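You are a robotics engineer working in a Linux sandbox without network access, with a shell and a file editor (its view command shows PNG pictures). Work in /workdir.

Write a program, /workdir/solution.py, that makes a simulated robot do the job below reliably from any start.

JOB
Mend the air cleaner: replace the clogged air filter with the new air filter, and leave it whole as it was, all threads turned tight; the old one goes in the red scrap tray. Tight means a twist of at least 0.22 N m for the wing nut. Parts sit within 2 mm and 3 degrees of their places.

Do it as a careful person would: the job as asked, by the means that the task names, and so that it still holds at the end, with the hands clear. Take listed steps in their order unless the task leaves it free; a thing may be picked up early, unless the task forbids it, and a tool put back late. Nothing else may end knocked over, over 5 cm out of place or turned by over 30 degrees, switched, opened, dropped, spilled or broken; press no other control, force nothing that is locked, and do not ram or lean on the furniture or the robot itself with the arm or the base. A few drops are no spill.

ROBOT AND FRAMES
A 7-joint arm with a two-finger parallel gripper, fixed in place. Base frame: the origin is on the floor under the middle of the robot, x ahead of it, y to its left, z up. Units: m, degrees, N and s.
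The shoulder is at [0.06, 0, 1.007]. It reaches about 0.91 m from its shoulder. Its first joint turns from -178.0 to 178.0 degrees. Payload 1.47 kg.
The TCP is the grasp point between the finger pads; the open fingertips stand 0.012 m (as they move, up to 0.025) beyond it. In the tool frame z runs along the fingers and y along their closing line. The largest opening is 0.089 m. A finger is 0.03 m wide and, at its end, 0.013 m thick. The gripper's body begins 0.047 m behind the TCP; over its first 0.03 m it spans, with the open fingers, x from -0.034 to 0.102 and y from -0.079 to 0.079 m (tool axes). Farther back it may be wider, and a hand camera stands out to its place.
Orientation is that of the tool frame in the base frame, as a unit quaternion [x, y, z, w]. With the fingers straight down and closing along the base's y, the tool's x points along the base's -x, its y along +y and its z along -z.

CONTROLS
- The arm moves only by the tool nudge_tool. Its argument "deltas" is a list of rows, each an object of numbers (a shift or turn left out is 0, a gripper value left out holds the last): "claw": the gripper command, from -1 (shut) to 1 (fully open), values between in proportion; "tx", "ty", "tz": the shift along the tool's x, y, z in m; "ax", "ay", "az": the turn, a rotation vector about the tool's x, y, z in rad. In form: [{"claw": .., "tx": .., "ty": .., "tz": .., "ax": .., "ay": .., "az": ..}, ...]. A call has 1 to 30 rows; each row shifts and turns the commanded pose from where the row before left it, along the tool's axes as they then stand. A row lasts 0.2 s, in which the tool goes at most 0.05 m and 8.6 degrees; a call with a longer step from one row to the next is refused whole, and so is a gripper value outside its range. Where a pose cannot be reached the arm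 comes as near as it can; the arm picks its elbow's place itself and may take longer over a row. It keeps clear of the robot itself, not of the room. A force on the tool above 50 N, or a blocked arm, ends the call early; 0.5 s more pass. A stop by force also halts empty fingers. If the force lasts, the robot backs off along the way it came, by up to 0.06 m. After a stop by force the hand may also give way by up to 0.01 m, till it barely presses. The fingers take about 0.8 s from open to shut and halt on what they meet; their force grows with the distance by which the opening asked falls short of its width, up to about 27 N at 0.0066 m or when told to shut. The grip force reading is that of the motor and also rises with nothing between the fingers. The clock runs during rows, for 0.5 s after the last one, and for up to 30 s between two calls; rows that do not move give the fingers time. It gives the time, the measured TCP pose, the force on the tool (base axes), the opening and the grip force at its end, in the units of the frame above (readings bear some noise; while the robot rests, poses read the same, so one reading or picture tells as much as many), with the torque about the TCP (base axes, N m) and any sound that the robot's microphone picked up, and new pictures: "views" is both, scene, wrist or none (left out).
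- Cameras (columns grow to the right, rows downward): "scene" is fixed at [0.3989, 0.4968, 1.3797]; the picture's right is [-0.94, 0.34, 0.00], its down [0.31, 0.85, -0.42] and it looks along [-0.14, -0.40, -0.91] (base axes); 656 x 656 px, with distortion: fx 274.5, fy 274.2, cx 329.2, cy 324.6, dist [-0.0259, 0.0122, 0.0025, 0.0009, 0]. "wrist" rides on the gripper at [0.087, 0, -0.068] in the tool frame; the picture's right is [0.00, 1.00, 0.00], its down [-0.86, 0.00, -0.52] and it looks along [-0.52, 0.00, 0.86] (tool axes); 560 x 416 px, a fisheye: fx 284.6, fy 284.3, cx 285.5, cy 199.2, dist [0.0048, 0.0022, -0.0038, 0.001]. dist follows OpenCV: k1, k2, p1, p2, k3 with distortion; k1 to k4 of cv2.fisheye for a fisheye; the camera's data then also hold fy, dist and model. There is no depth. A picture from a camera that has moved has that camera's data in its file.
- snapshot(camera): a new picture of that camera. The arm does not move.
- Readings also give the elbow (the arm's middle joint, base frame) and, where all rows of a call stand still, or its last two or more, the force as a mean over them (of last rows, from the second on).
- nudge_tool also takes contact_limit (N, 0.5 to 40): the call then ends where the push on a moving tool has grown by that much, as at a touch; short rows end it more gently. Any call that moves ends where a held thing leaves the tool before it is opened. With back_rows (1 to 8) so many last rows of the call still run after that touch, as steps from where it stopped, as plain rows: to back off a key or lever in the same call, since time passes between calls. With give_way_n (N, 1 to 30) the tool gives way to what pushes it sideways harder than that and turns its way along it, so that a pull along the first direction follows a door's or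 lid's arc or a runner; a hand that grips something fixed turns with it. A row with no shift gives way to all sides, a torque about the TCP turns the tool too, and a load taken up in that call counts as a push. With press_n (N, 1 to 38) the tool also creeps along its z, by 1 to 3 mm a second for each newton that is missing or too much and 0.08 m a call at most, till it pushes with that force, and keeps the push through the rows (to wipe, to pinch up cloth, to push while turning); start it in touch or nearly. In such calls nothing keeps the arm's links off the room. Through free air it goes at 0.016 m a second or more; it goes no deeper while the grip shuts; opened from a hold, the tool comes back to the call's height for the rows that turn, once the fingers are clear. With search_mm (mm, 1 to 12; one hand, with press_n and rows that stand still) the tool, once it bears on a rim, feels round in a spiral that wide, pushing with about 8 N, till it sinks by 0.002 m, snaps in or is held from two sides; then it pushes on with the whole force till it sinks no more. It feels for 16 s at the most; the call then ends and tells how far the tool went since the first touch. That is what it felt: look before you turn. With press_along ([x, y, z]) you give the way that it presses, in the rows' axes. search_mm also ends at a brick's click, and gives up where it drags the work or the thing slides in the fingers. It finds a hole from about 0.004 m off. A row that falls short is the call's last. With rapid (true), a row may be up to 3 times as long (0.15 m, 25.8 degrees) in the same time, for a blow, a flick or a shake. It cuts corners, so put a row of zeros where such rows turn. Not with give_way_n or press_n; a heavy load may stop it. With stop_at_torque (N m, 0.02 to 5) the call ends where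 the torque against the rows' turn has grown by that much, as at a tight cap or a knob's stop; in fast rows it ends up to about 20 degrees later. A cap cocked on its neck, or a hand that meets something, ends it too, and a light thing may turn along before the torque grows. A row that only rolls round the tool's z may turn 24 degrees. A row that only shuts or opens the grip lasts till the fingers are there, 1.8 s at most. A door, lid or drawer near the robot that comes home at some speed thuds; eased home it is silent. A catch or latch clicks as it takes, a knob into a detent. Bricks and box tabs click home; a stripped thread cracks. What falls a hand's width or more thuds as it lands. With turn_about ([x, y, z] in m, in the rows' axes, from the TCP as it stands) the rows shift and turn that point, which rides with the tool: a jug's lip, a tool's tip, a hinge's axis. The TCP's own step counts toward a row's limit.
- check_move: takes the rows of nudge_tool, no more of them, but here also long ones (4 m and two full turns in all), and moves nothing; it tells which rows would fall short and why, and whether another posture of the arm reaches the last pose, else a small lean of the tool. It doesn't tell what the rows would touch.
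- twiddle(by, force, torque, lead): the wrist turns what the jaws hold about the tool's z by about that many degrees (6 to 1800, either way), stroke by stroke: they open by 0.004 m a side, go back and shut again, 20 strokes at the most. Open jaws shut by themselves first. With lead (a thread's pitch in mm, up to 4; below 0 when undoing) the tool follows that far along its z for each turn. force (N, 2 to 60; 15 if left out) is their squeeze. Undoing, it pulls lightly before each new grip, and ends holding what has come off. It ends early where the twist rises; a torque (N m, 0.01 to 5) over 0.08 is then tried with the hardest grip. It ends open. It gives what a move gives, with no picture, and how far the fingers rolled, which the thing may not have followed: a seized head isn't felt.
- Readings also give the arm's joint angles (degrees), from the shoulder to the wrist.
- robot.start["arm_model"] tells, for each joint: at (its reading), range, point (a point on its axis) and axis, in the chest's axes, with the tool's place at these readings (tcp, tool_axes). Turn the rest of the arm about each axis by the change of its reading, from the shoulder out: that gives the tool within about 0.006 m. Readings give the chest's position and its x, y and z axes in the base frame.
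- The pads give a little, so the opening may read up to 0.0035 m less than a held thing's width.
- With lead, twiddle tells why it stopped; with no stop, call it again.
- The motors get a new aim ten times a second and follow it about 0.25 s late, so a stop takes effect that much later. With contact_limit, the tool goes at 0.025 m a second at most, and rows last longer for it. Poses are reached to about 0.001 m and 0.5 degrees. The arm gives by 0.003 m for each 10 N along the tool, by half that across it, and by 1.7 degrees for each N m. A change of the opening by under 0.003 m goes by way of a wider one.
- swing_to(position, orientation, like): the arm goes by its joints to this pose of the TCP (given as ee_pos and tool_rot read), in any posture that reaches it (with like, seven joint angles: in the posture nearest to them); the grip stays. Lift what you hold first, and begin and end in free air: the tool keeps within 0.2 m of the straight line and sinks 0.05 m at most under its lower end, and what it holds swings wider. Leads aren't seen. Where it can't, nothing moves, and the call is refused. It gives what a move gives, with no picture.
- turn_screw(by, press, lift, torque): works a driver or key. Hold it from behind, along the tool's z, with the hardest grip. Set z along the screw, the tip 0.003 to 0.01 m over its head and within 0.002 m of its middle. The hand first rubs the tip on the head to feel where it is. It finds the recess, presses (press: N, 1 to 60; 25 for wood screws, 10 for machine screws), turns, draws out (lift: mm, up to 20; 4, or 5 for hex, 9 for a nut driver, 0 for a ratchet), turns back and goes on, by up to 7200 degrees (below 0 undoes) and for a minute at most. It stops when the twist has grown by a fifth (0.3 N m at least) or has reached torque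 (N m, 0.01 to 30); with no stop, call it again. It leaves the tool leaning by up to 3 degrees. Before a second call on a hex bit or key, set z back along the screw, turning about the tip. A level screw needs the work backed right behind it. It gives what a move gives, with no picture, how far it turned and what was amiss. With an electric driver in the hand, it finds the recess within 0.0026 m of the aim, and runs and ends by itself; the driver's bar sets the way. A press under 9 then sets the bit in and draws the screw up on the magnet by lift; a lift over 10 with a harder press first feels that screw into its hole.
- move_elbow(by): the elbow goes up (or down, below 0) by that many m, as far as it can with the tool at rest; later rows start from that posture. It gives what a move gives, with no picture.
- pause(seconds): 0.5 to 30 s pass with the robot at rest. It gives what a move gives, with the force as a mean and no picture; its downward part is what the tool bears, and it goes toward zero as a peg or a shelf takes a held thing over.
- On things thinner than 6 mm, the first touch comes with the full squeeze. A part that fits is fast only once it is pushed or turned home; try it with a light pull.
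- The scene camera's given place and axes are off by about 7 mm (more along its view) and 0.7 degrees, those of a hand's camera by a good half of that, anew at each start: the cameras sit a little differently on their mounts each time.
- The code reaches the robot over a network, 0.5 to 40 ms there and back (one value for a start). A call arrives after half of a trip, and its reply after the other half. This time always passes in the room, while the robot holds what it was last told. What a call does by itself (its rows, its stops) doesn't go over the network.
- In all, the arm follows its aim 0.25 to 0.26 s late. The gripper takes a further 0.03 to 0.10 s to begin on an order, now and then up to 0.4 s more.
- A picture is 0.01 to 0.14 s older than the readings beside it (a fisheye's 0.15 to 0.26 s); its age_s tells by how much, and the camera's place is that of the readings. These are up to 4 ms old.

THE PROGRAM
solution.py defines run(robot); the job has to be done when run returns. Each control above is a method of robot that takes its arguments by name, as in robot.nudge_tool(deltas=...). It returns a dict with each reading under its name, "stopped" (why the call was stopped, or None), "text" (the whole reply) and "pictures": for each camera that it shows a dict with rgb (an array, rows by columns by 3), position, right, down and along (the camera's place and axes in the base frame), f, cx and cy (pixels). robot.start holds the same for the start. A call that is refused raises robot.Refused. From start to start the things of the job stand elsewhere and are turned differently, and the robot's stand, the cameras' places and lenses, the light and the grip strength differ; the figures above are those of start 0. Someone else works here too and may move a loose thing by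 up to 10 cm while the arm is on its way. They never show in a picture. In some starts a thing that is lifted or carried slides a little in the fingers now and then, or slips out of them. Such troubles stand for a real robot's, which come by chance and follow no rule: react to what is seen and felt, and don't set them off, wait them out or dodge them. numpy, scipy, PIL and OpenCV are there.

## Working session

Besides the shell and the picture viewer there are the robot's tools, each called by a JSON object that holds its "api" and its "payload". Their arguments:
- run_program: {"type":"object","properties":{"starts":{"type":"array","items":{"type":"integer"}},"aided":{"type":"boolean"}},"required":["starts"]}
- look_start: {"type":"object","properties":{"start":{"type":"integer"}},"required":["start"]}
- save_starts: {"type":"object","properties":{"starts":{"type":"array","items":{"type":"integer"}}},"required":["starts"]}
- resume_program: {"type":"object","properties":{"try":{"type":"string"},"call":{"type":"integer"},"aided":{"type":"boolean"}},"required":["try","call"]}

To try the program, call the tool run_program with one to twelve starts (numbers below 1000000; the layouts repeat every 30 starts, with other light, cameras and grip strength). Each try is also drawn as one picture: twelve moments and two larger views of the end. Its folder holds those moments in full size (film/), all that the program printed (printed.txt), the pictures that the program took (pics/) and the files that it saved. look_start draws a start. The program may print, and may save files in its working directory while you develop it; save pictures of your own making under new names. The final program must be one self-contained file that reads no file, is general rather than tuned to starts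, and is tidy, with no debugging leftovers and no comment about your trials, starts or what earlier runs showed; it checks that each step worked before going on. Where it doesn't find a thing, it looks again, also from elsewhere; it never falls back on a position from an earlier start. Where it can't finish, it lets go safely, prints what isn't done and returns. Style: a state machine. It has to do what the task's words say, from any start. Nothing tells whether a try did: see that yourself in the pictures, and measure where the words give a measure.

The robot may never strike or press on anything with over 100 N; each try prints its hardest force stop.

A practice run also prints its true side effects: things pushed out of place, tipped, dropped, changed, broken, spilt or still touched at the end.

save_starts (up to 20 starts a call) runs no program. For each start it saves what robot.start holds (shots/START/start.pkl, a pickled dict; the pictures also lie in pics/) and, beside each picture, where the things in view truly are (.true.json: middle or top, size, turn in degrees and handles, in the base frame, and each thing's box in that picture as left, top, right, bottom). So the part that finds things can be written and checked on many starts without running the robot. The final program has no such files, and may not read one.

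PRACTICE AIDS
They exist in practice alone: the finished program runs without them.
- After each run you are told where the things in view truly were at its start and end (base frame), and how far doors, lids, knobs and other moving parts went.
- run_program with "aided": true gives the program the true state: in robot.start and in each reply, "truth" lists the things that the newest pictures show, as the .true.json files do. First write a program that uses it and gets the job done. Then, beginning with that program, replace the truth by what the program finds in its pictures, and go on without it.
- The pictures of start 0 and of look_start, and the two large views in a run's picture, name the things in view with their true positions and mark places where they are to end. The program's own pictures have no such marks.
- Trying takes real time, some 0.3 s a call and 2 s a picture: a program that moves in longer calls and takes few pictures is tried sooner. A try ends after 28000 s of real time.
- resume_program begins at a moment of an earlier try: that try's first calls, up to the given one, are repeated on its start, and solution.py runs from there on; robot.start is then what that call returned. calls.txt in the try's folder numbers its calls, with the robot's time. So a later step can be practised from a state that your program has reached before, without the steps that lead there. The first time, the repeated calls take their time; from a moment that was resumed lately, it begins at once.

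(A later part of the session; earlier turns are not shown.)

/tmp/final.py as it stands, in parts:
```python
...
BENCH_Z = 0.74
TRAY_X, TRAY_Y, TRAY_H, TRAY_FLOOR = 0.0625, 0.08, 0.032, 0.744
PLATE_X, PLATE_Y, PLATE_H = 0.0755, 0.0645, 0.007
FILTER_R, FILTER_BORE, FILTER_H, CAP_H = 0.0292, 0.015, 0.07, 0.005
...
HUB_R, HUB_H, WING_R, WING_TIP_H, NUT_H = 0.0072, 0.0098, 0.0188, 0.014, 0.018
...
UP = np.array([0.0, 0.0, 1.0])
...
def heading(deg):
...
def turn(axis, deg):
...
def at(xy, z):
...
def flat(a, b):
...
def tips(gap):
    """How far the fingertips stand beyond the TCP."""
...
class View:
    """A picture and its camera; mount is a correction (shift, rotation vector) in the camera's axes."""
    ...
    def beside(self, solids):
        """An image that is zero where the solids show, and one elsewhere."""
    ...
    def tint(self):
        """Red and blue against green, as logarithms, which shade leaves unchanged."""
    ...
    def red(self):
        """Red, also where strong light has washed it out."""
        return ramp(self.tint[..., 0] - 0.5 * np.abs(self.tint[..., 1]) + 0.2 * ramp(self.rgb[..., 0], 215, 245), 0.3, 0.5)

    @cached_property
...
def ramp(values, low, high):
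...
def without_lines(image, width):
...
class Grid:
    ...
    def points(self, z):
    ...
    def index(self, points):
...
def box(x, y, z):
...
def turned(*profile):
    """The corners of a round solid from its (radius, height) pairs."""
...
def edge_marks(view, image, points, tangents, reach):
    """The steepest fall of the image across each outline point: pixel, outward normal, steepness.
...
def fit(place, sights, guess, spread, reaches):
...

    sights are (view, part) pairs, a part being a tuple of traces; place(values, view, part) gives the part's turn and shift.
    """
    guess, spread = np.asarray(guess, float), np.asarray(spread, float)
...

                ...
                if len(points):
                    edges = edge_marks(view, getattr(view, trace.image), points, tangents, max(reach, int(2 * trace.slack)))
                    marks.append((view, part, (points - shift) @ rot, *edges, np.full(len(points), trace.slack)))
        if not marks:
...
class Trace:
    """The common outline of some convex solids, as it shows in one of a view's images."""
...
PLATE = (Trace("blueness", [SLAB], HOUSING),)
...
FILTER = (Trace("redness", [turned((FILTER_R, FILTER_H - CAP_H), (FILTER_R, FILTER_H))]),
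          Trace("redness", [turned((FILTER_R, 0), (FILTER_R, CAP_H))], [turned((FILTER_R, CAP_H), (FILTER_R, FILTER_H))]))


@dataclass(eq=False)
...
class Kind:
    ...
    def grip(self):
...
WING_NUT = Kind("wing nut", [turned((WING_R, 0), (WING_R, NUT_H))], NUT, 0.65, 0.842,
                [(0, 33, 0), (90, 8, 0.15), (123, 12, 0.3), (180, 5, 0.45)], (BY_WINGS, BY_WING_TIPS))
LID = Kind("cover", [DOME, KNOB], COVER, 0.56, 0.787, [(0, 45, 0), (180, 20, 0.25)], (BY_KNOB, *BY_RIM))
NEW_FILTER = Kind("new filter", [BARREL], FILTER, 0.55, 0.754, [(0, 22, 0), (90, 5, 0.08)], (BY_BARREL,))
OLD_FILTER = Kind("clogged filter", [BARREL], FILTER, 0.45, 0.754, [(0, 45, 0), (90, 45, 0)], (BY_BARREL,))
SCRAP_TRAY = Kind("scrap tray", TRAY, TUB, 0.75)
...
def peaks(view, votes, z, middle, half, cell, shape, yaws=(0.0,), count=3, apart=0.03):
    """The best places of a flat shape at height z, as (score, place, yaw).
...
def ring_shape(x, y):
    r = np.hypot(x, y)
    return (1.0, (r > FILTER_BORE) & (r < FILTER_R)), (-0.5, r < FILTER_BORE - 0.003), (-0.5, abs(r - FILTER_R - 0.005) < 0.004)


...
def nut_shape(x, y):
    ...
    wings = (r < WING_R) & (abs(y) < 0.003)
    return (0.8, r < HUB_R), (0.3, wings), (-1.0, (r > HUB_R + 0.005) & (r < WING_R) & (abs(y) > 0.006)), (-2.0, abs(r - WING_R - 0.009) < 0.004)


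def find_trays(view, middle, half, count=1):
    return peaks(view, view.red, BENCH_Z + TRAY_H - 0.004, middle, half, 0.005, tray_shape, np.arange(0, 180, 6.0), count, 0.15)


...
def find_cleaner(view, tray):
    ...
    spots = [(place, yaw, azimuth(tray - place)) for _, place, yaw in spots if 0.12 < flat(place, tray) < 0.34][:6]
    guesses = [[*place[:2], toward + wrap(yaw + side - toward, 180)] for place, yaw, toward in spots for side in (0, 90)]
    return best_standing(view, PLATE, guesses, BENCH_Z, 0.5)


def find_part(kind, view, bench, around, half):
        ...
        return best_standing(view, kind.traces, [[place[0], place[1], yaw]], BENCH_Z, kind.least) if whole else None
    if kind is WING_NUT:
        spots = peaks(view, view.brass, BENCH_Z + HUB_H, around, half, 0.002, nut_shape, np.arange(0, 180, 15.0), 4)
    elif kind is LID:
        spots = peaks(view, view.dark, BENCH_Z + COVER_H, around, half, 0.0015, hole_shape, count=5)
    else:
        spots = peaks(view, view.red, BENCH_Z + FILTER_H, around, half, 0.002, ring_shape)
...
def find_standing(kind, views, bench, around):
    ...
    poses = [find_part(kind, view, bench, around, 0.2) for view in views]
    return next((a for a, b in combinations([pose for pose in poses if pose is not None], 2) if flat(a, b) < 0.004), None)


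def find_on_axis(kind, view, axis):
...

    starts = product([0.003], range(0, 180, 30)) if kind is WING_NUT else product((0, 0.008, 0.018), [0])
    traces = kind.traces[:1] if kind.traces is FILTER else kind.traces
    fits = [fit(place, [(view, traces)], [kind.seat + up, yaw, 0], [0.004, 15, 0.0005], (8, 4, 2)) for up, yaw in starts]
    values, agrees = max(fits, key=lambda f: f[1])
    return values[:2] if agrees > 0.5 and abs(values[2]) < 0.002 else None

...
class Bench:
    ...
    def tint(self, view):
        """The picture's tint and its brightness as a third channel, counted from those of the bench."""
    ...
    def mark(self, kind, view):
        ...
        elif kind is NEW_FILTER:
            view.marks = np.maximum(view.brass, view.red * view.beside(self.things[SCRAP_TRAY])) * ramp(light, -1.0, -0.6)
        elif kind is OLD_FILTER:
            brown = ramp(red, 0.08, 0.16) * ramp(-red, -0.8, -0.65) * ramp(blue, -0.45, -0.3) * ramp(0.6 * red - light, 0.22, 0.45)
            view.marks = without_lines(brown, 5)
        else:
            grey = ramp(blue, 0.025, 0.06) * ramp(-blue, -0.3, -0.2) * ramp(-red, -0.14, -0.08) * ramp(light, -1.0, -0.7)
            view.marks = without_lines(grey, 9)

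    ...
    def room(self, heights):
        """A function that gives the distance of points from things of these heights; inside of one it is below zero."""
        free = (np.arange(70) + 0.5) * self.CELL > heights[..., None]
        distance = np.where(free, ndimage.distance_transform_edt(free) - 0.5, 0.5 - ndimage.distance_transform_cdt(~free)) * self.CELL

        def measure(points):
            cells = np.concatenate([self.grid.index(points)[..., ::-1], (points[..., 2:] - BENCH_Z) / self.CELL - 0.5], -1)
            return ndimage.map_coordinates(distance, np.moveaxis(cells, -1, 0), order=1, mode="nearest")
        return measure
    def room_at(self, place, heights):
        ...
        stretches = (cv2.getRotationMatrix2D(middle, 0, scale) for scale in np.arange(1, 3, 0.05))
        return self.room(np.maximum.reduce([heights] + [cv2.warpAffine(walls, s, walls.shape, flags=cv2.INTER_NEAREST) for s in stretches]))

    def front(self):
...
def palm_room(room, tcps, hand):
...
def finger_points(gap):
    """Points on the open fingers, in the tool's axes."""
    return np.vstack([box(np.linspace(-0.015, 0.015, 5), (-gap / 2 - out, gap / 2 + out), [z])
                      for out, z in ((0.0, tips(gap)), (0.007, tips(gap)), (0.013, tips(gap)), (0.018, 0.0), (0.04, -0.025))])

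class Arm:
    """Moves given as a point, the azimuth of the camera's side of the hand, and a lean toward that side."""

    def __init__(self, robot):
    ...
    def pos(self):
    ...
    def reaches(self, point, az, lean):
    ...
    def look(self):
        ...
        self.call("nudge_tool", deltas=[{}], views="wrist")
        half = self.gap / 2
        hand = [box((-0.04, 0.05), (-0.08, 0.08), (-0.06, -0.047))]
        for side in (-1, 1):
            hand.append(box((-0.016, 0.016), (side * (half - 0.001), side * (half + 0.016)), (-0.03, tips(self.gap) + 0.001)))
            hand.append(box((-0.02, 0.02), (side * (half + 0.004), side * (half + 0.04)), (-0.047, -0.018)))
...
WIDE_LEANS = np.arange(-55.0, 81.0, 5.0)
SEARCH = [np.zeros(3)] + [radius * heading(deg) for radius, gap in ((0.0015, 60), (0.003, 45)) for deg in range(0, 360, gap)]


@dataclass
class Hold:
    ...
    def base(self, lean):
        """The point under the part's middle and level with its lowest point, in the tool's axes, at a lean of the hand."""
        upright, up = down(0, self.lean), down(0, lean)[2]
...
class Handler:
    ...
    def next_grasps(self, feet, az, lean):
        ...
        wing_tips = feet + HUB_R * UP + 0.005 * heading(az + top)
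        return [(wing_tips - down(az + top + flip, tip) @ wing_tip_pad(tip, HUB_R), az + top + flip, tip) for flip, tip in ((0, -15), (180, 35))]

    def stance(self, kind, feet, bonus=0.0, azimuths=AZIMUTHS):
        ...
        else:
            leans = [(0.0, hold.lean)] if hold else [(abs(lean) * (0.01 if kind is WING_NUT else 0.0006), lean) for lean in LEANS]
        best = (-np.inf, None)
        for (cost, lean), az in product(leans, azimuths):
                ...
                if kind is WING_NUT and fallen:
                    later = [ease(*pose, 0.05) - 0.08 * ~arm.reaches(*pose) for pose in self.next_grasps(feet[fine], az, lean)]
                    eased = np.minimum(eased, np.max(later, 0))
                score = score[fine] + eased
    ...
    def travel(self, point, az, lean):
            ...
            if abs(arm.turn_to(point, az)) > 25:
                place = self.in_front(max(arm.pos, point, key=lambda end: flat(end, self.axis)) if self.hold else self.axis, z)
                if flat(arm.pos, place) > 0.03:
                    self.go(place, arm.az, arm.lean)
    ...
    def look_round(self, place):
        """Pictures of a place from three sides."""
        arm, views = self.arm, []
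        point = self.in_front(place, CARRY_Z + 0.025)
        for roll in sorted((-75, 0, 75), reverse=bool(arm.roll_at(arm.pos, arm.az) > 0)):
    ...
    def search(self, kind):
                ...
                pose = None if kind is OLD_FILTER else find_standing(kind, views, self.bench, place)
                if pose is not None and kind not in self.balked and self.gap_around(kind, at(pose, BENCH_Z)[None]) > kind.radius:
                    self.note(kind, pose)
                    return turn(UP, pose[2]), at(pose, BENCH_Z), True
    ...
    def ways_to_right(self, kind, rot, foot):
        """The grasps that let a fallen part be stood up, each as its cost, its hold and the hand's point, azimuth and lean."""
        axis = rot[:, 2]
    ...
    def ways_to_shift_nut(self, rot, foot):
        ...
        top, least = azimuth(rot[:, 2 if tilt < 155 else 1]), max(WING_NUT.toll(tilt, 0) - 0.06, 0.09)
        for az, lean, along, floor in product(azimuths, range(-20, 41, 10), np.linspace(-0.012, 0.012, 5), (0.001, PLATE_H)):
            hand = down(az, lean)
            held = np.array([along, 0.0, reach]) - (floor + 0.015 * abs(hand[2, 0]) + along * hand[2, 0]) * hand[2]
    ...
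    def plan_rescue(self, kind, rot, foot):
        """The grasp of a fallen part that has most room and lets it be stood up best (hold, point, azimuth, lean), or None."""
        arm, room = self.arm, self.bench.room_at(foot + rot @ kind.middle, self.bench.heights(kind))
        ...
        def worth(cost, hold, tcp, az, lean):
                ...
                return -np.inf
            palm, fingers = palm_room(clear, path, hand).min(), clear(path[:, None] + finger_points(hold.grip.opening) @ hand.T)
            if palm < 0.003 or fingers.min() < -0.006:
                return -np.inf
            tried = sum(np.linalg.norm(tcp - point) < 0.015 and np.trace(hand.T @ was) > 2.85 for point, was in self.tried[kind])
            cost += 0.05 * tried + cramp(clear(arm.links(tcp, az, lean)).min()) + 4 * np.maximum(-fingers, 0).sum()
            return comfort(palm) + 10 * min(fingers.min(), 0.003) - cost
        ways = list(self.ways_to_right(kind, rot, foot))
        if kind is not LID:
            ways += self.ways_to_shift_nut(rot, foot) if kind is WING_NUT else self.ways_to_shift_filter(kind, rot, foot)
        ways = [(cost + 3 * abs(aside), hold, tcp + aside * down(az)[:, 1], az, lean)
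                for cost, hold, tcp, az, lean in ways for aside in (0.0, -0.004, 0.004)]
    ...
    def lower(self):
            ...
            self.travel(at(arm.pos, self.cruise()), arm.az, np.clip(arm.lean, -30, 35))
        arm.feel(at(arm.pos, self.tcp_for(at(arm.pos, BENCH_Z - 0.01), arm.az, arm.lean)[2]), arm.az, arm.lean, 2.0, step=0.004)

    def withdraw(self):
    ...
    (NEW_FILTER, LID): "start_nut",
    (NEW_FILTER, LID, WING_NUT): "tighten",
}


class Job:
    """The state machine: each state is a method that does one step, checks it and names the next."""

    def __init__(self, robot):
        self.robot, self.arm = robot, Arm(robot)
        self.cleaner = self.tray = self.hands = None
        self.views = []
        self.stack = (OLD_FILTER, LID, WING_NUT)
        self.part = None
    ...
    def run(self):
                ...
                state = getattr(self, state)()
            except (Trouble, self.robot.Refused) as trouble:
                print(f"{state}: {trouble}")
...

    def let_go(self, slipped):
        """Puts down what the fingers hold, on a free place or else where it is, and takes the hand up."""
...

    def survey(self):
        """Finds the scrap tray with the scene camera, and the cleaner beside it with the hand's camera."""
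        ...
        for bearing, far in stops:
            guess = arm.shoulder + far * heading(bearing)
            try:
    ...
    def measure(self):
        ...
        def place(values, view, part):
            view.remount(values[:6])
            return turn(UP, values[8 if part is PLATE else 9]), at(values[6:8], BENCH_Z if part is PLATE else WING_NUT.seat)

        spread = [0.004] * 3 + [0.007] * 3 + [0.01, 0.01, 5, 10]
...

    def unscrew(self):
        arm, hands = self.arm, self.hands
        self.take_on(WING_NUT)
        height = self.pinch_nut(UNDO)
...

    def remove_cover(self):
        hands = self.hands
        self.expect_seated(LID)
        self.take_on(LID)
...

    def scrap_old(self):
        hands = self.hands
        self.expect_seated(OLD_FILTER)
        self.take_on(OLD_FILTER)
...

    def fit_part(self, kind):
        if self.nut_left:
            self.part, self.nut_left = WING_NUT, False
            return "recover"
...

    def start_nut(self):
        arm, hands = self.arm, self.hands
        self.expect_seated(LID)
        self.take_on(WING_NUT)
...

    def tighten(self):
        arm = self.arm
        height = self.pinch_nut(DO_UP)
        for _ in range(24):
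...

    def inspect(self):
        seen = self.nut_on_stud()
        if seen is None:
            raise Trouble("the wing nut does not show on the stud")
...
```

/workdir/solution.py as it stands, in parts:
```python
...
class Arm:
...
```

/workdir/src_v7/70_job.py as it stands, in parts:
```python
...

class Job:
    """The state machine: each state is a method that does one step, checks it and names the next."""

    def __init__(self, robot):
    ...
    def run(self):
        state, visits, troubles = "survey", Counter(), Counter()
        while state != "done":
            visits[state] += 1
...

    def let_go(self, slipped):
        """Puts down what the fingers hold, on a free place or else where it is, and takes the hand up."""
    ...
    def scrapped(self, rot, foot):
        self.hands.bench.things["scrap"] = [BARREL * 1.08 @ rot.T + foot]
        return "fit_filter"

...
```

```bash
cd /workdir; cat > /tmp/e90.py <<'E'
exec(open('/workdir/dev/ed.py').read())
f='10_geom.py'
sub(f,'''        return ramp(self.tint[..., 0] - 0.5 * np.abs(self.tint[..., 1]) + 0.2 * ramp(self.rgb[..., 0], 215, 245), 0.3, 0.5)
''','''        washed = ramp(self.rgb[..., 0], 215, 245)
        return ramp(self.tint[..., 0] - 0.5 * np.abs(self.tint[..., 1]) + 0.2 * washed, 0.3, 0.5)
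''')
f='15_fit.py'
sub(f,'''a part being a tuple of traces; place(values, view, part) gives the part's turn and shift.
''','''a part being a tuple of traces.
    place(values, view, part) gives the part's turn and shift.
''')
sub(f,'''                    edges = edge_marks(view, getattr(view, trace.image), points, tangents, max(reach, int(2 * trace.slack)))
''','''                    image = getattr(view, trace.image)
                    edges = edge_marks(view, image, points, tangents, max(reach, int(2 * trace.slack)))
''')
f='17_parts.py'
sub(f,'''          Trace("redness", [turned((FILTER_R, 0), (FILTER_R, CAP_H))], [turned((FILTER_R, CAP_H), (FILTER_R, FILTER_H))]))
''','''          Trace("redness", [turned((FILTER_R, 0), (FILTER_R, CAP_H))],
                [turned((FILTER_R, CAP_H), (FILTER_R, FILTER_H))]))
''')
f='20_find.py'
sub(f,'''    return (1.0, (r > FILTER_BORE) & (r < FILTER_R)), (-0.5, r < FILTER_BORE - 0.003), (-0.5, abs(r - FILTER_R - 0.005) < 0.004)
''','''    cap, around = (r > FILTER_BORE) & (r < FILTER_R), abs(r - FILTER_R - 0.005) < 0.004
    return (1.0, cap), (-0.5, r < FILTER_BORE - 0.003), (-0.5, around)
''')
sub(f,'''    return (0.8, r < HUB_R), (0.3, wings), (-1.0, (r > HUB_R + 0.005) & (r < WING_R) & (abs(y) > 0.006)), (-2.0, abs(r - WING_R - 0.009) < 0.004)
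''','''    between = (r > HUB_R + 0.005) & (r < WING_R) & (abs(y) > 0.006)
    return (0.8, r < HUB_R), (0.3, wings), (-1.0, between), (-2.0, abs(r - WING_R - 0.009) < 0.004)
''')
sub(f,'''    return peaks(view, view.red, BENCH_Z + TRAY_H - 0.004, middle, half, 0.005, tray_shape, np.arange(0, 180, 6.0), count, 0.15)
''','''    yaws = np.arange(0, 180, 6.0)
    return peaks(view, view.red, BENCH_Z + TRAY_H - 0.004, middle, half, 0.005, tray_shape, yaws, count, 0.15)
''')
sub(f,'''toward, 180)] for place, yaw, toward in spots for side in (0, 90)]
''','''toward, 180)]
               for place, yaw, toward in spots for side in (0, 90)]
''')
sub(f,'''    return next((a for a, b in combinations([pose for pose in poses if pose is not None], 2) if flat(a, b) < 0.004), None)
''','''    pairs = combinations([pose for pose in poses if pose is not None], 2)
    return next((a for a, b in pairs if flat(a, b) < 0.004), None)
''')
sub(f,'''[0.004, 15, 0.0005], (8, 4, 2)) for up, yaw in starts]
''','''[0.004, 15, 0.0005], (8, 4, 2))
            for up, yaw in guesses]
''')
sub(f,'''    starts = product([0.003]''','''    guesses = product([0.003]''')
f='30_bench.py'
sub(f,'''            view.marks = np.maximum(view.brass, view.red * view.beside(self.things[SCRAP_TRAY])) * ramp(light, -1.0, -0.6)
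''','''            caps = view.red * view.beside(self.things[SCRAP_TRAY])
            view.marks = np.maximum(view.brass, caps) * ramp(light, -1.0, -0.6)
''')
sub(f,''' * ramp(0.6 * red - light, 0.22, 0.45)
            view.marks = without_lines(brown, 5)''','''
            view.marks = without_lines(brown * ramp(0.6 * red - light, 0.22, 0.45), 5)''')
sub(f,''' * ramp(light, -1.0, -0.7)
            view.marks = without_lines(grey, 9)''','''
            view.marks = without_lines(grey * ramp(light, -1.0, -0.7), 9)''')
sub(f,'''        distance = np.where(free, ndimage.distance_transform_edt(free) - 0.5, 0.5 - ndimage.distance_transform_cdt(~free)) * self.CELL
''','''        outside, inside = ndimage.distance_transform_edt(free), ndimage.distance_transform_cdt(~free)
        distance = np.where(free, outside - 0.5, 0.5 - inside) * self.CELL
''')
sub(f,'''            cells = np.concatenate([self.grid.index(points)[..., ::-1], (points[..., 2:] - BENCH_Z) / self.CELL - 0.5], -1)
''','''            layers = (points[..., 2:] - BENCH_Z) / self.CELL - 0.5
            cells = np.concatenate([self.grid.index(points)[..., ::-1], layers], -1)
''')
sub(f,'''        return self.room(np.maximum.reduce([heights] + [cv2.warpAffine(walls, s, walls.shape, flags=cv2.INTER_NEAREST) for s in stretches]))
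''','''        thick = [cv2.warpAffine(walls, stretch, walls.shape, flags=cv2.INTER_NEAREST) for stretch in stretches]
        return self.room(np.maximum.reduce([heights] + thick))
''')
f='50_arm.py'
cut(f,'''    return np.vstack([box(np.linspace(-0.015, 0.015, 5), (-gap''','''

class Arm''','''    profile = (0.0, tips(gap)), (0.007, tips(gap)), (0.013, tips(gap)), (0.018, 0.0), (0.04, -0.025)
    return np.vstack([box(np.linspace(-0.015, 0.015, 5), (-gap / 2 - out, gap / 2 + out), [z]) for out, z in profile])
''')
sub(f,"        half = self.gap / 2\n","        half, end = self.gap / 2, tips(self.gap) + 0.001\n")
sub(f,"(-0.03, tips(self.gap) + 0.001)))","(-0.03, end)))")
f='60_hands.py'
sub(f,'''SEARCH = [np.zeros(3)] + [radius * heading(deg) for radius, gap in ((0.0015, 60), (0.003, 45)) for deg in range(0, 360, gap)]
''','''SEARCH = [np.zeros(3)] + [radius * heading(deg)
                          for radius, gap in ((0.0015, 60), (0.003, 45)) for deg in range(0, 360, gap)]
''')
sub(f,"The point under the part's middle and level with its lowest point, in the tool's axes, at a lean of the hand.","The point under the part's middle, level with its lowest point, in the tool's axes at a lean of the hand.")
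sub(f,"az + top + flip, tip) for flip, tip in ((0, -15), (180, 35))]","az + top + flip, tip)\n                for flip, tip in ((0, -15), (180, 35))]")
sub(f,'''        else:
            leans = [(0.0, hold.lean)] if hold else [(abs(lean)''','''        elif hold:
            leans = [(0.0, hold.lean)]
        else:
            leans = [(abs(lean)''')
sub(f,'''                    later = [ease(*pose, 0.05) - 0.08 * ~arm.reaches(*pose) for pose in self.next_grasps(feet[fine], az, lean)]
''','''                    grasps = self.next_grasps(feet[fine], az, lean)
                    later = [ease(*pose, 0.05) - 0.08 * ~arm.reaches(*pose) for pose in grasps]
''')
sub(f,'''                place = self.in_front(max(arm.pos, point, key=lambda end: flat(end, self.axis)) if self.hold else self.axis, z)
''','''                outer = max(arm.pos, point, key=lambda end: flat(end, self.axis))
                place = self.in_front(outer if self.hold else self.axis, z)
''')
sub(f,'''                if pose is not None and kind not in self.balked and self.gap_around(kind, at(pose, BENCH_Z)[None]) > kind.radius:
''','''                clear = pose is not None and self.gap_around(kind, at(pose, BENCH_Z)[None]) > kind.radius
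                if clear and kind not in self.balked:
''')
sub(f,"The grasps that let a fallen part be stood up, each as its cost, its hold and the hand's point, azimuth and lean.","The grasps that let a fallen part be stood up, each as (cost, hold, point, azimuth, lean).")
sub(f,'''        for az, lean, along, floor in product(azimuths, range(-20, 41, 10), np.linspace(-0.012, 0.012, 5), (0.001, PLATE_H)):
''','''        leans, alongs = range(-20, 41, 10), np.linspace(-0.012, 0.012, 5)
        for az, lean, along, floor in product(azimuths, leans, alongs, (0.001, PLATE_H)):
''')
sub(f,"The grasp of a fallen part that has most room and lets it be stood up best (hold, point, azimuth, lean), or None.","The grasp (hold, point, azimuth, lean) of a fallen part that has most room and rights it best, or None.")
sub(f,'''            palm, fingers = palm_room(clear, path, hand).min(), clear(path[:, None] + finger_points(hold.grip.opening) @ hand.T)
''','''            palm = palm_room(clear, path, hand).min()
            fingers = clear(path[:, None] + finger_points(hold.grip.opening) @ hand.T)
''')
sub(f,"np.trace(hand.T @ was) > 2.85 for point, was in","np.trace(hand.T @ was) > 2.85\n                        for point, was in")
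sub(f,'''        if kind is not LID:
            ways += self.ways_to_shift_nut(rot, foot) if kind is WING_NUT else self.ways_to_shift_filter(kind, rot, foot)
''','''        if kind is WING_NUT:
            ways += self.ways_to_shift_nut(rot, foot)
        elif kind is not LID:
            ways += self.ways_to_shift_filter(kind, rot, foot)
''')
sub(f,'''        arm.feel(at(arm.pos, self.tcp_for(at(arm.pos, BENCH_Z - 0.01), arm.az, arm.lean)[2]), arm.az, arm.lean, 2.0, step=0.004)
''','''        lowest = self.tcp_for(at(arm.pos, BENCH_Z - 0.01), arm.az, arm.lean)[2]
        arm.feel(at(arm.pos, lowest), arm.az, arm.lean, 2.0, step=0.004)
''')
f='70_job.py'
sub(f,'''    (NEW_FILTER, LID, WING_NUT): "tighten",
}
''','''    (NEW_FILTER, LID, WING_NUT): "tighten",
}
DUTIES = {
    "unscrew": "take off the wing nut",
    "remove_cover": "take off the cover",
    "scrap_old": "put the clogged filter in the scrap tray",
    "fit_filter": "fit the new filter",
    "fit_cover": "fit the cover",
    "start_nut": "put on the wing nut",
    "tighten": "turn the wing nut tight",
}
''')
cut(f,'''        self.cleaner = self.tray''','''    def let_go''','''        self.faults = (Trouble, robot.Refused, ValueError, cv2.error)
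        self.cleaner = self.tray = self.hands = None
        self.stops, self.views = [], []
        self.stack = (OLD_FILTER, LID, WING_NUT)    # what is on the cleaner, from below
        self.part = None                            # the part in work
        self.tight_z = None                         # the hand's height at the nut when that is home
        self.nut_left = False                       # it has fallen beside the cleaner and waits until the cover is off

    def run(self):
        state, duty, visits, troubles = "survey", "unscrew", Counter(), Counter()
        while state != "done":
            visits[state] += 1
            duty = state if state in DUTIES else duty
            if visits[state] > 48 or max(troubles.values(), default=0) > 7:
                print("Not done: " + "; ".join(list(DUTIES.values())[list(DUTIES).index(duty):]) + ".")
                return
            try:
                state = getattr(self, state)()
            except self.faults as trouble:
                print(f"{state}: {trouble}")
                troubles[self.stack, self.part, str(trouble)] += 1
                if self.hands:
                    self.let_go(isinstance(trouble, Slip))
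                state = "recover" if self.part else "survey"
        print("The air cleaner is mended.")

''')
sub(f,"except (Trouble, self.robot.Refused) as trouble:","except self.faults as trouble:")
cut(f,'''    def survey(self):''','''            guess = arm.shoulder''','''    def survey_stops(self):
        """Where to look for the cleaner (bearing, distance): at the scene camera's red patches, then all round."""
        arm, scene = self.arm, View(self.robot.snapshot(camera="scene")["pictures"]["scene"])
        reds = [(arm.bearing(place), flat(place, arm.shoulder))
                for score, place, _ in find_trays(scene, arm.shoulder, 0.95, 3) if score > 0.35]
        stops = [(bearing + aside, far) for aside in (0, 15, -15) for bearing, far in reds if 0.3 < far < 0.9]
        return stops + [(bearing, 0.55) for bearing in (0, 35, 70, 100, 50, 15, -20, -50, -80, -110, -65, -35)]

    def survey(self):
        """Finds the scrap tray and the cleaner beside it with the hand's camera."""
        arm = self.arm
        self.stops = self.stops or self.survey_stops()
        arm.go(arm.within_reach(at(arm.pos, max(arm.pos[2], 1.12)), arm.az, arm.lean))
        while self.stops:
            bearing, far = self.stops.pop(0)
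''')
sub(f,'''            return turn(UP, values[8 if part is PLATE else 9]), at(values[6:8], BENCH_Z if part is PLATE else WING_NUT.seat)
''','''            yaw, z = (values[8], BENCH_Z) if part is PLATE else (values[9], WING_NUT.seat)
            return turn(UP, yaw), at(values[6:8], z)
''')
sub(f,'''        arm, views = self.arm, []
        for z, roll''','''        arm, views = self.arm, []
        for z, roll''')
sub(f,'''    def unscrew(self):
''','''    def unscrew(self):
        """Undoes the nut stroke by stroke until a light pull lifts it, and sets it aside."""
''')
sub(f,'''    def remove_cover(self):
''','''    def remove_cover(self):
        """Lifts the cover by its knob and sets it aside."""
''')
sub(f,'''    def scrap_old(self):
''','''    def scrap_old(self):
        """Lifts out the clogged filter, stands it in the scrap tray and looks whether it is there."""
''')
sub(f,'''    def fit_part(self, kind):
''','''    def fit_part(self, kind):
        """Takes a part from the bench and seats it on the cleaner; a fallen nut is fetched first."""
''')
sub(f,'''    def start_nut(self):
''','''    def start_nut(self):
        """Sets the nut on the stud and turns it until the thread holds against a light pull."""
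''')
sub(f,'''    def tighten(self):
''','''    def tighten(self):
        """Runs the nut down stroke by stroke until the twist shows it tight."""
''')
sub(f,'''    def inspect(self):
''','''    def inspect(self):
        """Checks that the tight nut sits at its full depth, and takes the hand away."""
''')
E
python3 /tmp/e90.py; cat src/*.py > /tmp/final.py; python3 dev/unused.py /tmp/final.py; awk 'length>120{print FILENAME":"FNR": "length}' src/*.py; grep -n "def survey" -A32 src/70_job.py | sed -n 9,36p
```

```text
91:    def survey(self):
92-        """Finds the scrap tray and the cleaner beside it with the hand's camera."""
93-        arm = self.arm
94-        self.stops = self.stops or self.survey_stops()
95-        arm.go(arm.within_reach(at(arm.pos, max(arm.pos[2], 1.12)), arm.az, arm.lean))
96-        while self.stops:
97-            bearing, far = self.stops.pop(0)
98-            guess = arm.shoulder + far * heading(bearing)
99-            try:
100-                arm.swing(arm.within_reach(at(guess, 1.10) - 0.055 * heading(bearing), bearing, 22), bearing, 22)
101-            except self.robot.Refused:
102-                continue
103-            self.views = [arm.look()]
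104-            score, tray, yaw = find_trays(self.views[0], guess, 0.4)[0]
105-            self.cleaner = find_cleaner(self.views[0], tray) if score > 0.6 else None
106-            if self.cleaner is not None:
107-                self.tray = np.array([tray[0], tray[1], yaw])
108-                return "measure"
109-        raise Trouble("the air cleaner is not in sight")
110-
111-    def measure(self):
112-        """Looks at the cleaner from all round, which fixes its axis and how the camera sits on the hand."""
113-        arm, views = self.arm, []
114-        for z, roll in ((1.02, 0), (0.96, 130), (0.90, 90), (0.90, 0), (0.90, -90), (0.96, -130)):
115-            point, az = at(self.cleaner, z), arm.bearing(self.cleaner) - roll
116-            lean = arm.least_lean(point, az)
117-            arm.go(arm.within_reach(point, az, lean), az, lean)
118-            views.append(arm.look())
```

```bash
cd /workdir; cat > /tmp/e91.py <<'E'
exec(open('/workdir/dev/ed.py').read())
f='70_job.py'
cut(f,'DUTIES = {','\n\nclass Job','')
sub(f,'''        state, duty, visits, troubles = "survey", "unscrew", Counter(), Counter()
''','''        state, visits, troubles = "survey", Counter(), Counter()
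''')
sub(f,'''            duty = state if state in DUTIES else duty
''','')
sub(f,'''                print("Not done: " + "; ".join(list(DUTIES.values())[list(DUTIES).index(duty):]) + ".")
''','''                print(f"Not done: {'; '.join(self.undone())}.")
''')
sub(f,'''    def let_go(self''','''    def undone(self):
        """What is still to do, in words."""
        fitted = self.stack if NEW_FILTER in self.stack else ()
        duties = [] if self.old_scrapped else ["put the clogged filter in the scrap tray"]
        duties += [f"fit the {kind.name}" for kind in (NEW_FILTER, LID, WING_NUT) if kind not in fitted]
        return duties + ["make sure that the wing nut is tight"]

    def let_go(self''')
sub(f,'''        self.nut_left = False  ''','''        self.old_scrapped = False
        self.nut_left = False  ''')
sub(f,'''        self.hands.bench.things["scrap"] = [BARREL * 1.08 @ rot.T + foot]
''','''        """Records where the clogged filter lies in the tray and gives the next step."""
        self.hands.bench.things["scrap"] = [BARREL * 1.08 @ rot.T + foot]
        self.old_scrapped = True
''')
E
python3 /tmp/e91.py; sed -n 1,75p src/70_job.py; cat src/*.py > solution.py; python3 dev/unused.py solution.py
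cat > /tmp/t91.py <<'E'
import pickle,sys
sys.path.insert(0,'/workdir'); import solution as S
class R:
    class Refused(Exception): pass
    start=pickle.load(open('/workdir/shots/0/start.pkl','rb'))
    def snapshot(self,camera): return self.start
    def nudge_tool(self,**k): raise self.Refused('refused')
S.run(R())
E
python3 /tmp/t91.py | tail -3; rm -rf __pycache__
```

```text
# ---------------------------------------------------------------- the job

UNDO, DO_UP = -1, 1
STROKE_END = 90.0
ON_HUB, PINCH_GAP = 0.0342, 0.008
NEXT_STEP = {
    (OLD_FILTER, LID, WING_NUT): "unscrew",
    (OLD_FILTER, LID): "remove_cover",
    (OLD_FILTER,): "scrap_old",
    (): "fit_filter",
    (NEW_FILTER,): "fit_cover",
    (NEW_FILTER, LID): "start_nut",
    (NEW_FILTER, LID, WING_NUT): "tighten",
}


class Job:
    """The state machine: each state is a method that does one step, checks it and names the next."""

    def __init__(self, robot):
        self.robot, self.arm = robot, Arm(robot)
        self.faults = (Trouble, robot.Refused, ValueError, cv2.error)
        self.cleaner = self.tray = self.hands = None
        self.stops, self.views = [], []
        self.stack = (OLD_FILTER, LID, WING_NUT)    # what is on the cleaner, from below
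        self.part = None                            # the part in work
        self.tight_z = None                         # the hand's height at the nut when that is home
        self.old_scrapped = False
        self.nut_left = False                       # it has fallen beside the cleaner and waits until the cover is off

    def run(self):
        state, visits, troubles = "survey", Counter(), Counter()
        while state != "done":
            visits[state] += 1
            if visits[state] > 48 or max(troubles.values(), default=0) > 7:
                print(f"Not done: {'; '.join(self.undone())}.")
                return
            try:
                state = getattr(self, state)()
            except self.faults as trouble:
                print(f"{state}: {trouble}")
                troubles[self.stack, self.part, str(trouble)] += 1
                if self.hands:
                    self.let_go(isinstance(trouble, Slip))
                state = "recover" if self.part else "survey"
        print("The air cleaner is mended.")

    def undone(self):
        """What is still to do, in words."""
        fitted = self.stack if NEW_FILTER in self.stack else ()
        duties = [] if self.old_scrapped else ["put the clogged filter in the scrap tray"]
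        duties += [f"fit the {kind.name}" for kind in (NEW_FILTER, LID, WING_NUT) if kind not in fitted]
        return duties + ["make sure that the wing nut is tight"]

    def let_go(self, slipped):
        """Puts down what the fingers hold, on a free place or else where it is, and takes the hand up."""
        hands = self.hands
        for step in (hands.lift, hands.park, hands.lower, hands.withdraw):
            try:
                if step == hands.withdraw or (hands.holding() and not slipped):
                    step()
            except self.faults as trouble:
                print(f"{step.__name__}: {trouble}")
                slipped = isinstance(trouble, Slip)

    def restack(self, stack):
        """Records what is on the cleaner and gives the step that follows from it."""
        self.stack = stack
        parts = [solid + (kind.seat - BENCH_Z) * UP for kind in stack for solid in kind.solids]
        self.hands.bench.put("cleaner", BASE + parts, self.cleaner)
        return NEXT_STEP[stack]

    def take_on(self, kind):
survey: refused
survey: refused
Not done: put the clogged filter in the scrap tray; fit the new filter; fit the cover; fit the wing nut; make sure that the wing nut is tight.
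```

{"api": "run_program", "payload": {"starts": [141,142,143,144,145,146,147,148,149,150,151,152]}}

```text
start 141: the program ran to its end; ended at 676 s after 416 calls; force stops 0; side effects: none; picture: runs/053_start141/film.png
truly, at the start (base frame, m): new air filter middle [0.166, 0.662, 0.775], turned -118.0 degrees; air cleaner cover middle [0.392, 0.506, 0.814], turned -45.0 degrees; wing nut middle [0.392, 0.506, 0.851], turned -45.0 degrees; scrap top [0.526, 0.391, 0.744], turned -34.0 degrees; red scrap tray middle [0.526, 0.391, 0.756], turned -34.0 degrees
truly, at the end (base frame, m): air cleaner cover middle [0.392, 0.506, 0.814], turned -45.0 degrees; wing nut middle [0.392, 0.506, 0.851], turned -37.0 degrees; clogged air filter middle [0.529, 0.388, 0.779], turned -45.0 degrees; scrap top [0.526, 0.391, 0.744], turned -34.0 degrees; air cleaner leaflet middle [0.597, 0.622, 0.873], turned -43.0 degrees; red scrap tray middle [0.526, 0.391, 0.756], turned -34.0 degrees; short socket wrench middle [0.163, 0.827, 0.807], turned 45.0 degrees; oil plunger middle [0.089, 0.717, 0.756], turned -45.0 degrees; rotor screw middle [0.062, 0.744, 0.755], turned -45.0 degrees
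The air cleaner is mended.

start 142: the program ran to its end; ended at 624 s after 371 calls; force stops 0; side effects: none; picture: runs/053_start142/film.png
truly, at the start (base frame, m): new air filter middle [0.78, -0.016, 0.775], turned -50.0 degrees; air cleaner cover middle [0.704, 0.166, 0.814], turned 135.0 degrees; wing nut middle [0.704, 0.166, 0.851], turned 135.0 degrees; scrap top [0.529, 0.309, 0.744], turned 134.0 degrees; air cleaner leaflet middle [0.503, 0.037, 0.873], turned 133.0 degrees; red scrap tray middle [0.529, 0.309, 0.756], turned 134.0 degrees
truly, at the end (base frame, m): air cleaner cover middle [0.704, 0.167, 0.814], turned 136.0 degrees; wing nut middle [0.704, 0.166, 0.851], turned -80.0 degrees; clogged air filter middle [0.53, 0.312, 0.779], turned 135.0 degrees; scrap top [0.529, 0.309, 0.744], turned 134.0 degrees; air cleaner leaflet middle [0.503, 0.037, 0.873], turned 133.0 degrees; red scrap tray middle [0.529, 0.309, 0.756], turned 134.0 degrees; oil plunger middle [1.007, -0.045, 0.756], turned 135.0 degrees
The air cleaner is mended.

start 143: the program ran to its end; ended at 635 s after 371 calls; force stops 0; side effects: none; picture: runs/053_start143/film.png
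truly, at the start (base frame, m): new air filter middle [0.593, -0.421, 0.775], turned -25.0 degrees; air cleaner cover middle [0.665, -0.18, 0.814], turned 90.0 degrees; wing nut middle [0.665, -0.18, 0.851], turned 90.0 degrees; scrap top [0.66, 0.028, 0.744], turned 76.0 degrees; air cleaner leaflet middle [0.44, -0.105, 0.873], turned 90.0 degrees; red scrap tray middle [0.66, 0.028, 0.756], turned 76.0 degrees
truly, at the end (base frame, m): air cleaner cover middle [0.665, -0.18, 0.814], turned 89.0 degrees; wing nut middle [0.665, -0.18, 0.851], turned -108.0 degrees; clogged air filter middle [0.661, 0.03, 0.779], turned 90.0 degrees; scrap top [0.66, 0.028, 0.744], turned 76.0 degrees; air cleaner leaflet middle [0.44, -0.105, 0.873], turned 90.0 degrees; red scrap tray middle [0.66, 0.028, 0.756], turned 76.0 degrees; short socket wrench middle [0.6, -0.57, 0.807], turned 180.0 degrees; oil plunger middle [0.73, -0.544, 0.756], turned 90.0 degrees; rotor screw middle [0.73, -0.582, 0.755], turned 90.0 degrees
The air cleaner is mended.

start 144: the program ran to its end; ended at 659 s after 385 calls; force stops 0; side effects: none; picture: runs/053_start144/film.png
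truly, at the start (base frame, m): new air filter middle [0.631, -0.473, 0.775], turned 71.0 degrees; air cleaner cover middle [0.615, -0.23, 0.814], turned 90.0 degrees; wing nut middle [0.615, -0.23, 0.851], turned 90.0 degrees; scrap top [0.643, -0.006, 0.744], turned 91.0 degrees; air cleaner leaflet middle [0.403, -0.273, 0.873], turned 89.0 degrees; short socket wrench middle [0.55, -0.62, 0.807], turned 180.0 degrees
truly, at the end (base frame, m): air cleaner cover middle [0.615, -0.23, 0.814], turned 86.0 degrees; wing nut middle [0.615, -0.23, 0.851], turned -112.0 degrees; clogged air filter middle [0.644, -0.002, 0.779], turned -180.0 degrees; scrap top [0.643, -0.006, 0.744], turned 91.0 degrees; air cleaner leaflet middle [0.403, -0.273, 0.873], turned 89.0 degrees; red scrap tray middle [0.643, -0.006, 0.756], turned 91.0 degrees; short socket wrench middle [0.55, -0.62, 0.807], turned 180.0 degrees
The air cleaner is mended.

start 145: the program ran to its end; ended at 627 s after 368 calls; force stops 0; side effects: none; picture: runs/053_start145/film.png
truly, at the start (base frame, m): new air filter middle [0.034, 0.683, 0.775], turned 162.0 degrees; air cleaner cover middle [0.18, 0.576, 0.814], turned -45.0 degrees; wing nut middle [0.18, 0.576, 0.851], turned -45.0 degrees; scrap top [0.318, 0.484, 0.744], turned -32.0 degrees
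truly, at the end (base frame, m): air cleaner cover middle [0.18, 0.577, 0.814], turned -45.0 degrees; wing nut middle [0.18, 0.576, 0.851], turned 166.0 degrees; clogged air filter middle [0.318, 0.485, 0.779], turned -45.0 degrees; scrap top [0.318, 0.484, 0.744], turned -32.0 degrees; red scrap tray middle [0.318, 0.484, 0.756], turned -32.0 degrees; air cleaner leaflet middle [0.356, 0.739, 0.873], turned -46.0 degrees; short socket wrench middle [-0.049, 0.898, 0.807], turned 45.0 degrees
The air cleaner is mended.

start 146: the program ran to its end; ended at 645 s after 381 calls; force stops 0; side effects: none; picture: runs/053_start146/film.png
truly, at the start (base frame, m): new air filter middle [0.454, 0.548, 0.775], turned 150.0 degrees; air cleaner cover middle [0.23, 0.615, 0.814], turned 180.0 degrees; wing nut middle [0.23, 0.615, 0.851], turned -180.0 degrees; scrap top [0.027, 0.603, 0.744], turned 163.0 degrees; air cleaner leaflet middle [0.239, 0.384, 0.873], turned -179.0 degrees; short socket wrench middle [0.62, 0.55, 0.807], turned -90.0 degrees
truly, at the end (base frame, m): air cleaner cover middle [0.229, 0.615, 0.814], turned -179.0 degrees; wing nut middle [0.23, 0.615, 0.851], turned -20.0 degrees; clogged air filter middle [0.025, 0.6, 0.779], turned 180.0 degrees; scrap top [0.027, 0.603, 0.744], turned 163.0 degrees; air cleaner leaflet middle [0.239, 0.384, 0.873], turned -179.0 degrees; red scrap tray middle [0.027, 0.603, 0.756], turned 163.0 degrees
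The air cleaner is mended.

start 147: the program ran to its end; ended at 629 s after 375 calls; force stops 0; side effects: none; picture: runs/053_start147/film.png
truly, at the start (base frame, m): new air filter middle [0.46, 0.572, 0.775], turned -58.0 degrees; air cleaner cover middle [0.28, 0.615, 0.814], turned 180.0 degrees; wing nut middle [0.28, 0.615, 0.851], turned 180.0 degrees; scrap top [0.076, 0.6, 0.744], turned -173.0 degrees; air cleaner leaflet middle [0.221, 0.384, 0.873], turned 177.0 degrees; red scrap tray middle [0.076, 0.6, 0.756], turned -173.0 degrees
truly, at the end (base frame, m): air cleaner cover middle [0.28, 0.616, 0.814], turned 179.0 degrees; wing nut middle [0.28, 0.615, 0.851], turned -25.0 degrees; clogged air filter middle [0.074, 0.602, 0.779], turned -135.0 degrees; air cleaner leaflet middle [0.221, 0.384, 0.873], turned 177.0 degrees; red scrap tray middle [0.076, 0.6, 0.756], turned -173.0 degrees; short socket wrench middle [0.67, 0.55, 0.807], turned -90.0 degrees; oil plunger middle [0.644, 0.68, 0.756], turned 180.0 degrees; rotor screw middle [0.682, 0.68, 0.755], turned 180.0 degrees
The air cleaner is mended.

start 148: the program ran to its end; ended at 684 s after 407 calls; force stops 0; side effects: none; picture: runs/053_start148/film.png
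truly, at the start (base frame, m): new air filter middle [0.759, 0.224, 0.775], turned -166.0 degrees; air cleaner cover middle [0.633, 0.308, 0.814], turned 135.0 degrees; wing nut middle [0.633, 0.308, 0.851], turned 135.0 degrees; scrap top [0.484, 0.435, 0.744], turned 131.0 degrees; air cleaner leaflet middle [0.449, 0.158, 0.873], turned 136.0 degrees
truly, at the end (base frame, m): air cleaner cover middle [0.632, 0.307, 0.814], turned 135.0 degrees; wing nut middle [0.633, 0.308, 0.851], turned -64.0 degrees; clogged air filter middle [0.483, 0.435, 0.779], turned 120.0 degrees; air cleaner leaflet middle [0.449, 0.158, 0.873], turned 136.0 degrees; red scrap tray middle [0.484, 0.435, 0.756], turned 131.0 degrees; short socket wrench middle [0.863, -0.014, 0.807], turned -135.0 degrees
The air cleaner is mended.

start 149: the program ran to its end; ended at 676 s after 403 calls; force stops 0; side effects: none; picture: runs/053_start149/film.png
truly, at the start (base frame, m): new air filter middle [0.566, 0.433, 0.775], turned 19.0 degrees; air cleaner cover middle [0.635, 0.28, 0.814], turned -90.0 degrees; wing nut middle [0.635, 0.28, 0.851], turned -90.0 degrees; scrap top [0.593, 0.064, 0.744], turned -93.0 degrees
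truly, at the end (base frame, m): air cleaner cover middle [0.635, 0.28, 0.814], turned -90.0 degrees; wing nut middle [0.635, 0.28, 0.851], turned -64.0 degrees; clogged air filter middle [0.593, 0.06, 0.779], turned -90.0 degrees; scrap top [0.593, 0.064, 0.744], turned -93.0 degrees; air cleaner leaflet middle [0.863, 0.37, 0.873], turned -86.0 degrees; red scrap tray middle [0.593, 0.064, 0.756], turned -93.0 degrees; short socket wrench middle [0.7, 0.67, 0.807], turned 0.0 degrees
remove_cover: a part slipped out of the fingers
The air cleaner is mended.

start 150: the program ran to its end; ended at 724 s after 430 calls; force stops 0; side effects: none; picture: runs/053_start150/film.png
truly, at the start (base frame, m): new air filter middle [0.506, 0.442, 0.775], turned -76.0 degrees; air cleaner cover middle [0.585, 0.23, 0.814], turned -90.0 degrees; wing nut middle [0.585, 0.23, 0.851], turned -90.0 degrees; scrap top [0.591, 0.022, 0.744], turned -82.0 degrees
truly, at the end (base frame, m): air cleaner cover middle [0.585, 0.23, 0.814], turned -96.0 degrees; wing nut middle [0.585, 0.23, 0.851], turned 109.0 degrees; clogged air filter middle [0.593, 0.019, 0.779], turned -90.0 degrees; scrap top [0.591, 0.022, 0.744], turned -82.0 degrees; air cleaner leaflet middle [0.793, 0.235, 0.873], turned -90.0 degrees; red scrap tray middle [0.591, 0.022, 0.756], turned -82.0 degrees; short socket wrench middle [0.65, 0.62, 0.807], turned 0.0 degrees; oil plunger middle [0.52, 0.594, 0.756], turned -90.0 degrees; rotor screw middle [0.52, 0.632, 0.755], turned -90.0 degrees
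unscrew: the wing nut is not in the fingers
The air cleaner is mended.

start 151: the program ran to its end; ended at 655 s after 376 calls; force stops 0; side effects: none; picture: runs/053_start151/film.png
truly, at the start (base frame, m): new air filter middle [0.625, 0.278, 0.775], turned 180.0 degrees; air cleaner cover middle [0.527, 0.414, 0.814], turned 135.0 degrees; wing nut middle [0.527, 0.414, 0.851], turned 135.0 degrees; scrap top [0.399, 0.542, 0.744], turned 122.0 degrees; air cleaner leaflet middle [0.404, 0.22, 0.873], turned 139.0 degrees; red scrap tray middle [0.399, 0.542, 0.756], turned 122.0 degrees
truly, at the end (base frame, m): air cleaner cover middle [0.527, 0.414, 0.814], turned 135.0 degrees; wing nut middle [0.527, 0.414, 0.851], turned -48.0 degrees; clogged air filter middle [0.399, 0.544, 0.779], turned 135.0 degrees; scrap top [0.399, 0.542, 0.744], turned 122.0 degrees; air cleaner leaflet middle [0.404, 0.22, 0.873], turned 139.0 degrees; red scrap tray middle [0.399, 0.542, 0.756], turned 122.0 degrees
The air cleaner is mended.

start 152: the program ran to its end; ended at 694 s after 397 calls; force stops 0; side effects: none; picture: runs/053_start152/film.png
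truly, at the start (base frame, m): new air filter middle [0.069, 0.569, 0.775], turned -143.0 degrees; air cleaner cover middle [0.251, 0.506, 0.814], turned -45.0 degrees; wing nut middle [0.251, 0.506, 0.851], turned -45.0 degrees; scrap top [0.391, 0.327, 0.744], turned -46.0 degrees; red scrap tray middle [0.391, 0.327, 0.756], turned -46.0 degrees
truly, at the end (base frame, m): air cleaner cover middle [0.251, 0.506, 0.814], turned -45.0 degrees; wing nut middle [0.251, 0.506, 0.851], turned -24.0 degrees; clogged air filter middle [0.394, 0.328, 0.779], turned -45.0 degrees; scrap top [0.391, 0.327, 0.744], turned -46.0 degrees; air cleaner leaflet middle [0.406, 0.64, 0.873], turned -43.0 degrees; red scrap tray middle [0.391, 0.327, 0.756], turned -46.0 degrees; short socket wrench middle [0.021, 0.827, 0.807], turned 45.0 degrees; oil plunger middle [-0.052, 0.717, 0.756], turned -45.0 degrees
start_nut: a part slipped out of the fingers
The air cleaner is mended.
```

```bash
cd /workdir; cp solution.py /tmp/final_053.py; rm -rf src_v8; cp -r src src_v8; cat > dev/ends.py <<'E'
import sys,glob
from PIL import Image,ImageDraw
runs=sorted(glob.glob(f'/workdir/runs/{sys.argv[1]}_start*')); W,H=330,245
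m=Image.new('RGB',(W*4,H*((len(runs)+3)//4)))
for i,r in enumerate(runs):
    im=Image.open(r+'/film.png').convert('RGB').crop((690,600,1230,1000)).resize((W,H)); ImageDraw.Draw(im).text((3,3),r[-3:],fill='cyan'); m.paste(im,(i%4*W,i//4*H))
m.save('/tmp/ends.png')
E
python3 dev/ends.py 053
python3 - <<'E'
import pickle,glob,numpy as np
for r in sorted(glob.glob('/workdir/runs/049_start*')):
    d=pickle.load(open(r+'/log.pkl','rb')); last={}; first={}
    for v in d['views']:
        for t in v['truth'] or []:
            last[t['name']]=t; first.setdefault(t['name'],t)
    ax=np.array(first['wing nut']['centre'][:2]); n=last['new air filter']; c=last['air cleaner cover']
    print(r[-3:],'filter off',np.round((np.array(n['centre'][:2])-ax)*1e3,1),'z',n['centre'][2],'tilt',n['tilt'],'| cover off',np.round((np.array(c['centre'][:2])-ax)*1e3,1),c['centre'][2],c['tilt'])
E
```

```text
128 filter off [0. 0.] z 0.789 tilt 0 | cover off [0. 0.] 0.814 0
130 filter off [0. 0.] z 0.789 tilt 0 | cover off [1. 0.] 0.814 0
131 filter off [ 0. -1.] z 0.789 tilt 0 | cover off [0. 0.] 0.814 0
132 filter off [0. 0.] z 0.789 tilt 0 | cover off [ 0. -1.] 0.814 0
133 filter off [0. 0.] z 0.789 tilt 0 | cover off [-1.  0.] 0.814 0
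134 filter off [0. 0.] z 0.789 tilt 0 | cover off [0. 0.] 0.814 0
135 filter off [0. 0.] z 0.789 tilt 0 | cover off [0. 0.] 0.814 0
136 filter off [1. 0.] z 0.789 tilt 0 | cover off [0. 0.] 0.814 0
137 filter off [0. 0.] z 0.789 tilt 0 | cover off [0. 0.] 0.814 0
138 filter off [0. 0.] z 0.789 tilt 0 | cover off [0. 1.] 0.814 0
139 filter off [0. 0.] z 0.789 tilt 0 | cover off [0. 0.] 0.814 0
140 filter off [0. 0.] z 0.789 tilt 0 | cover off [0. 0.] 0.814 0
```

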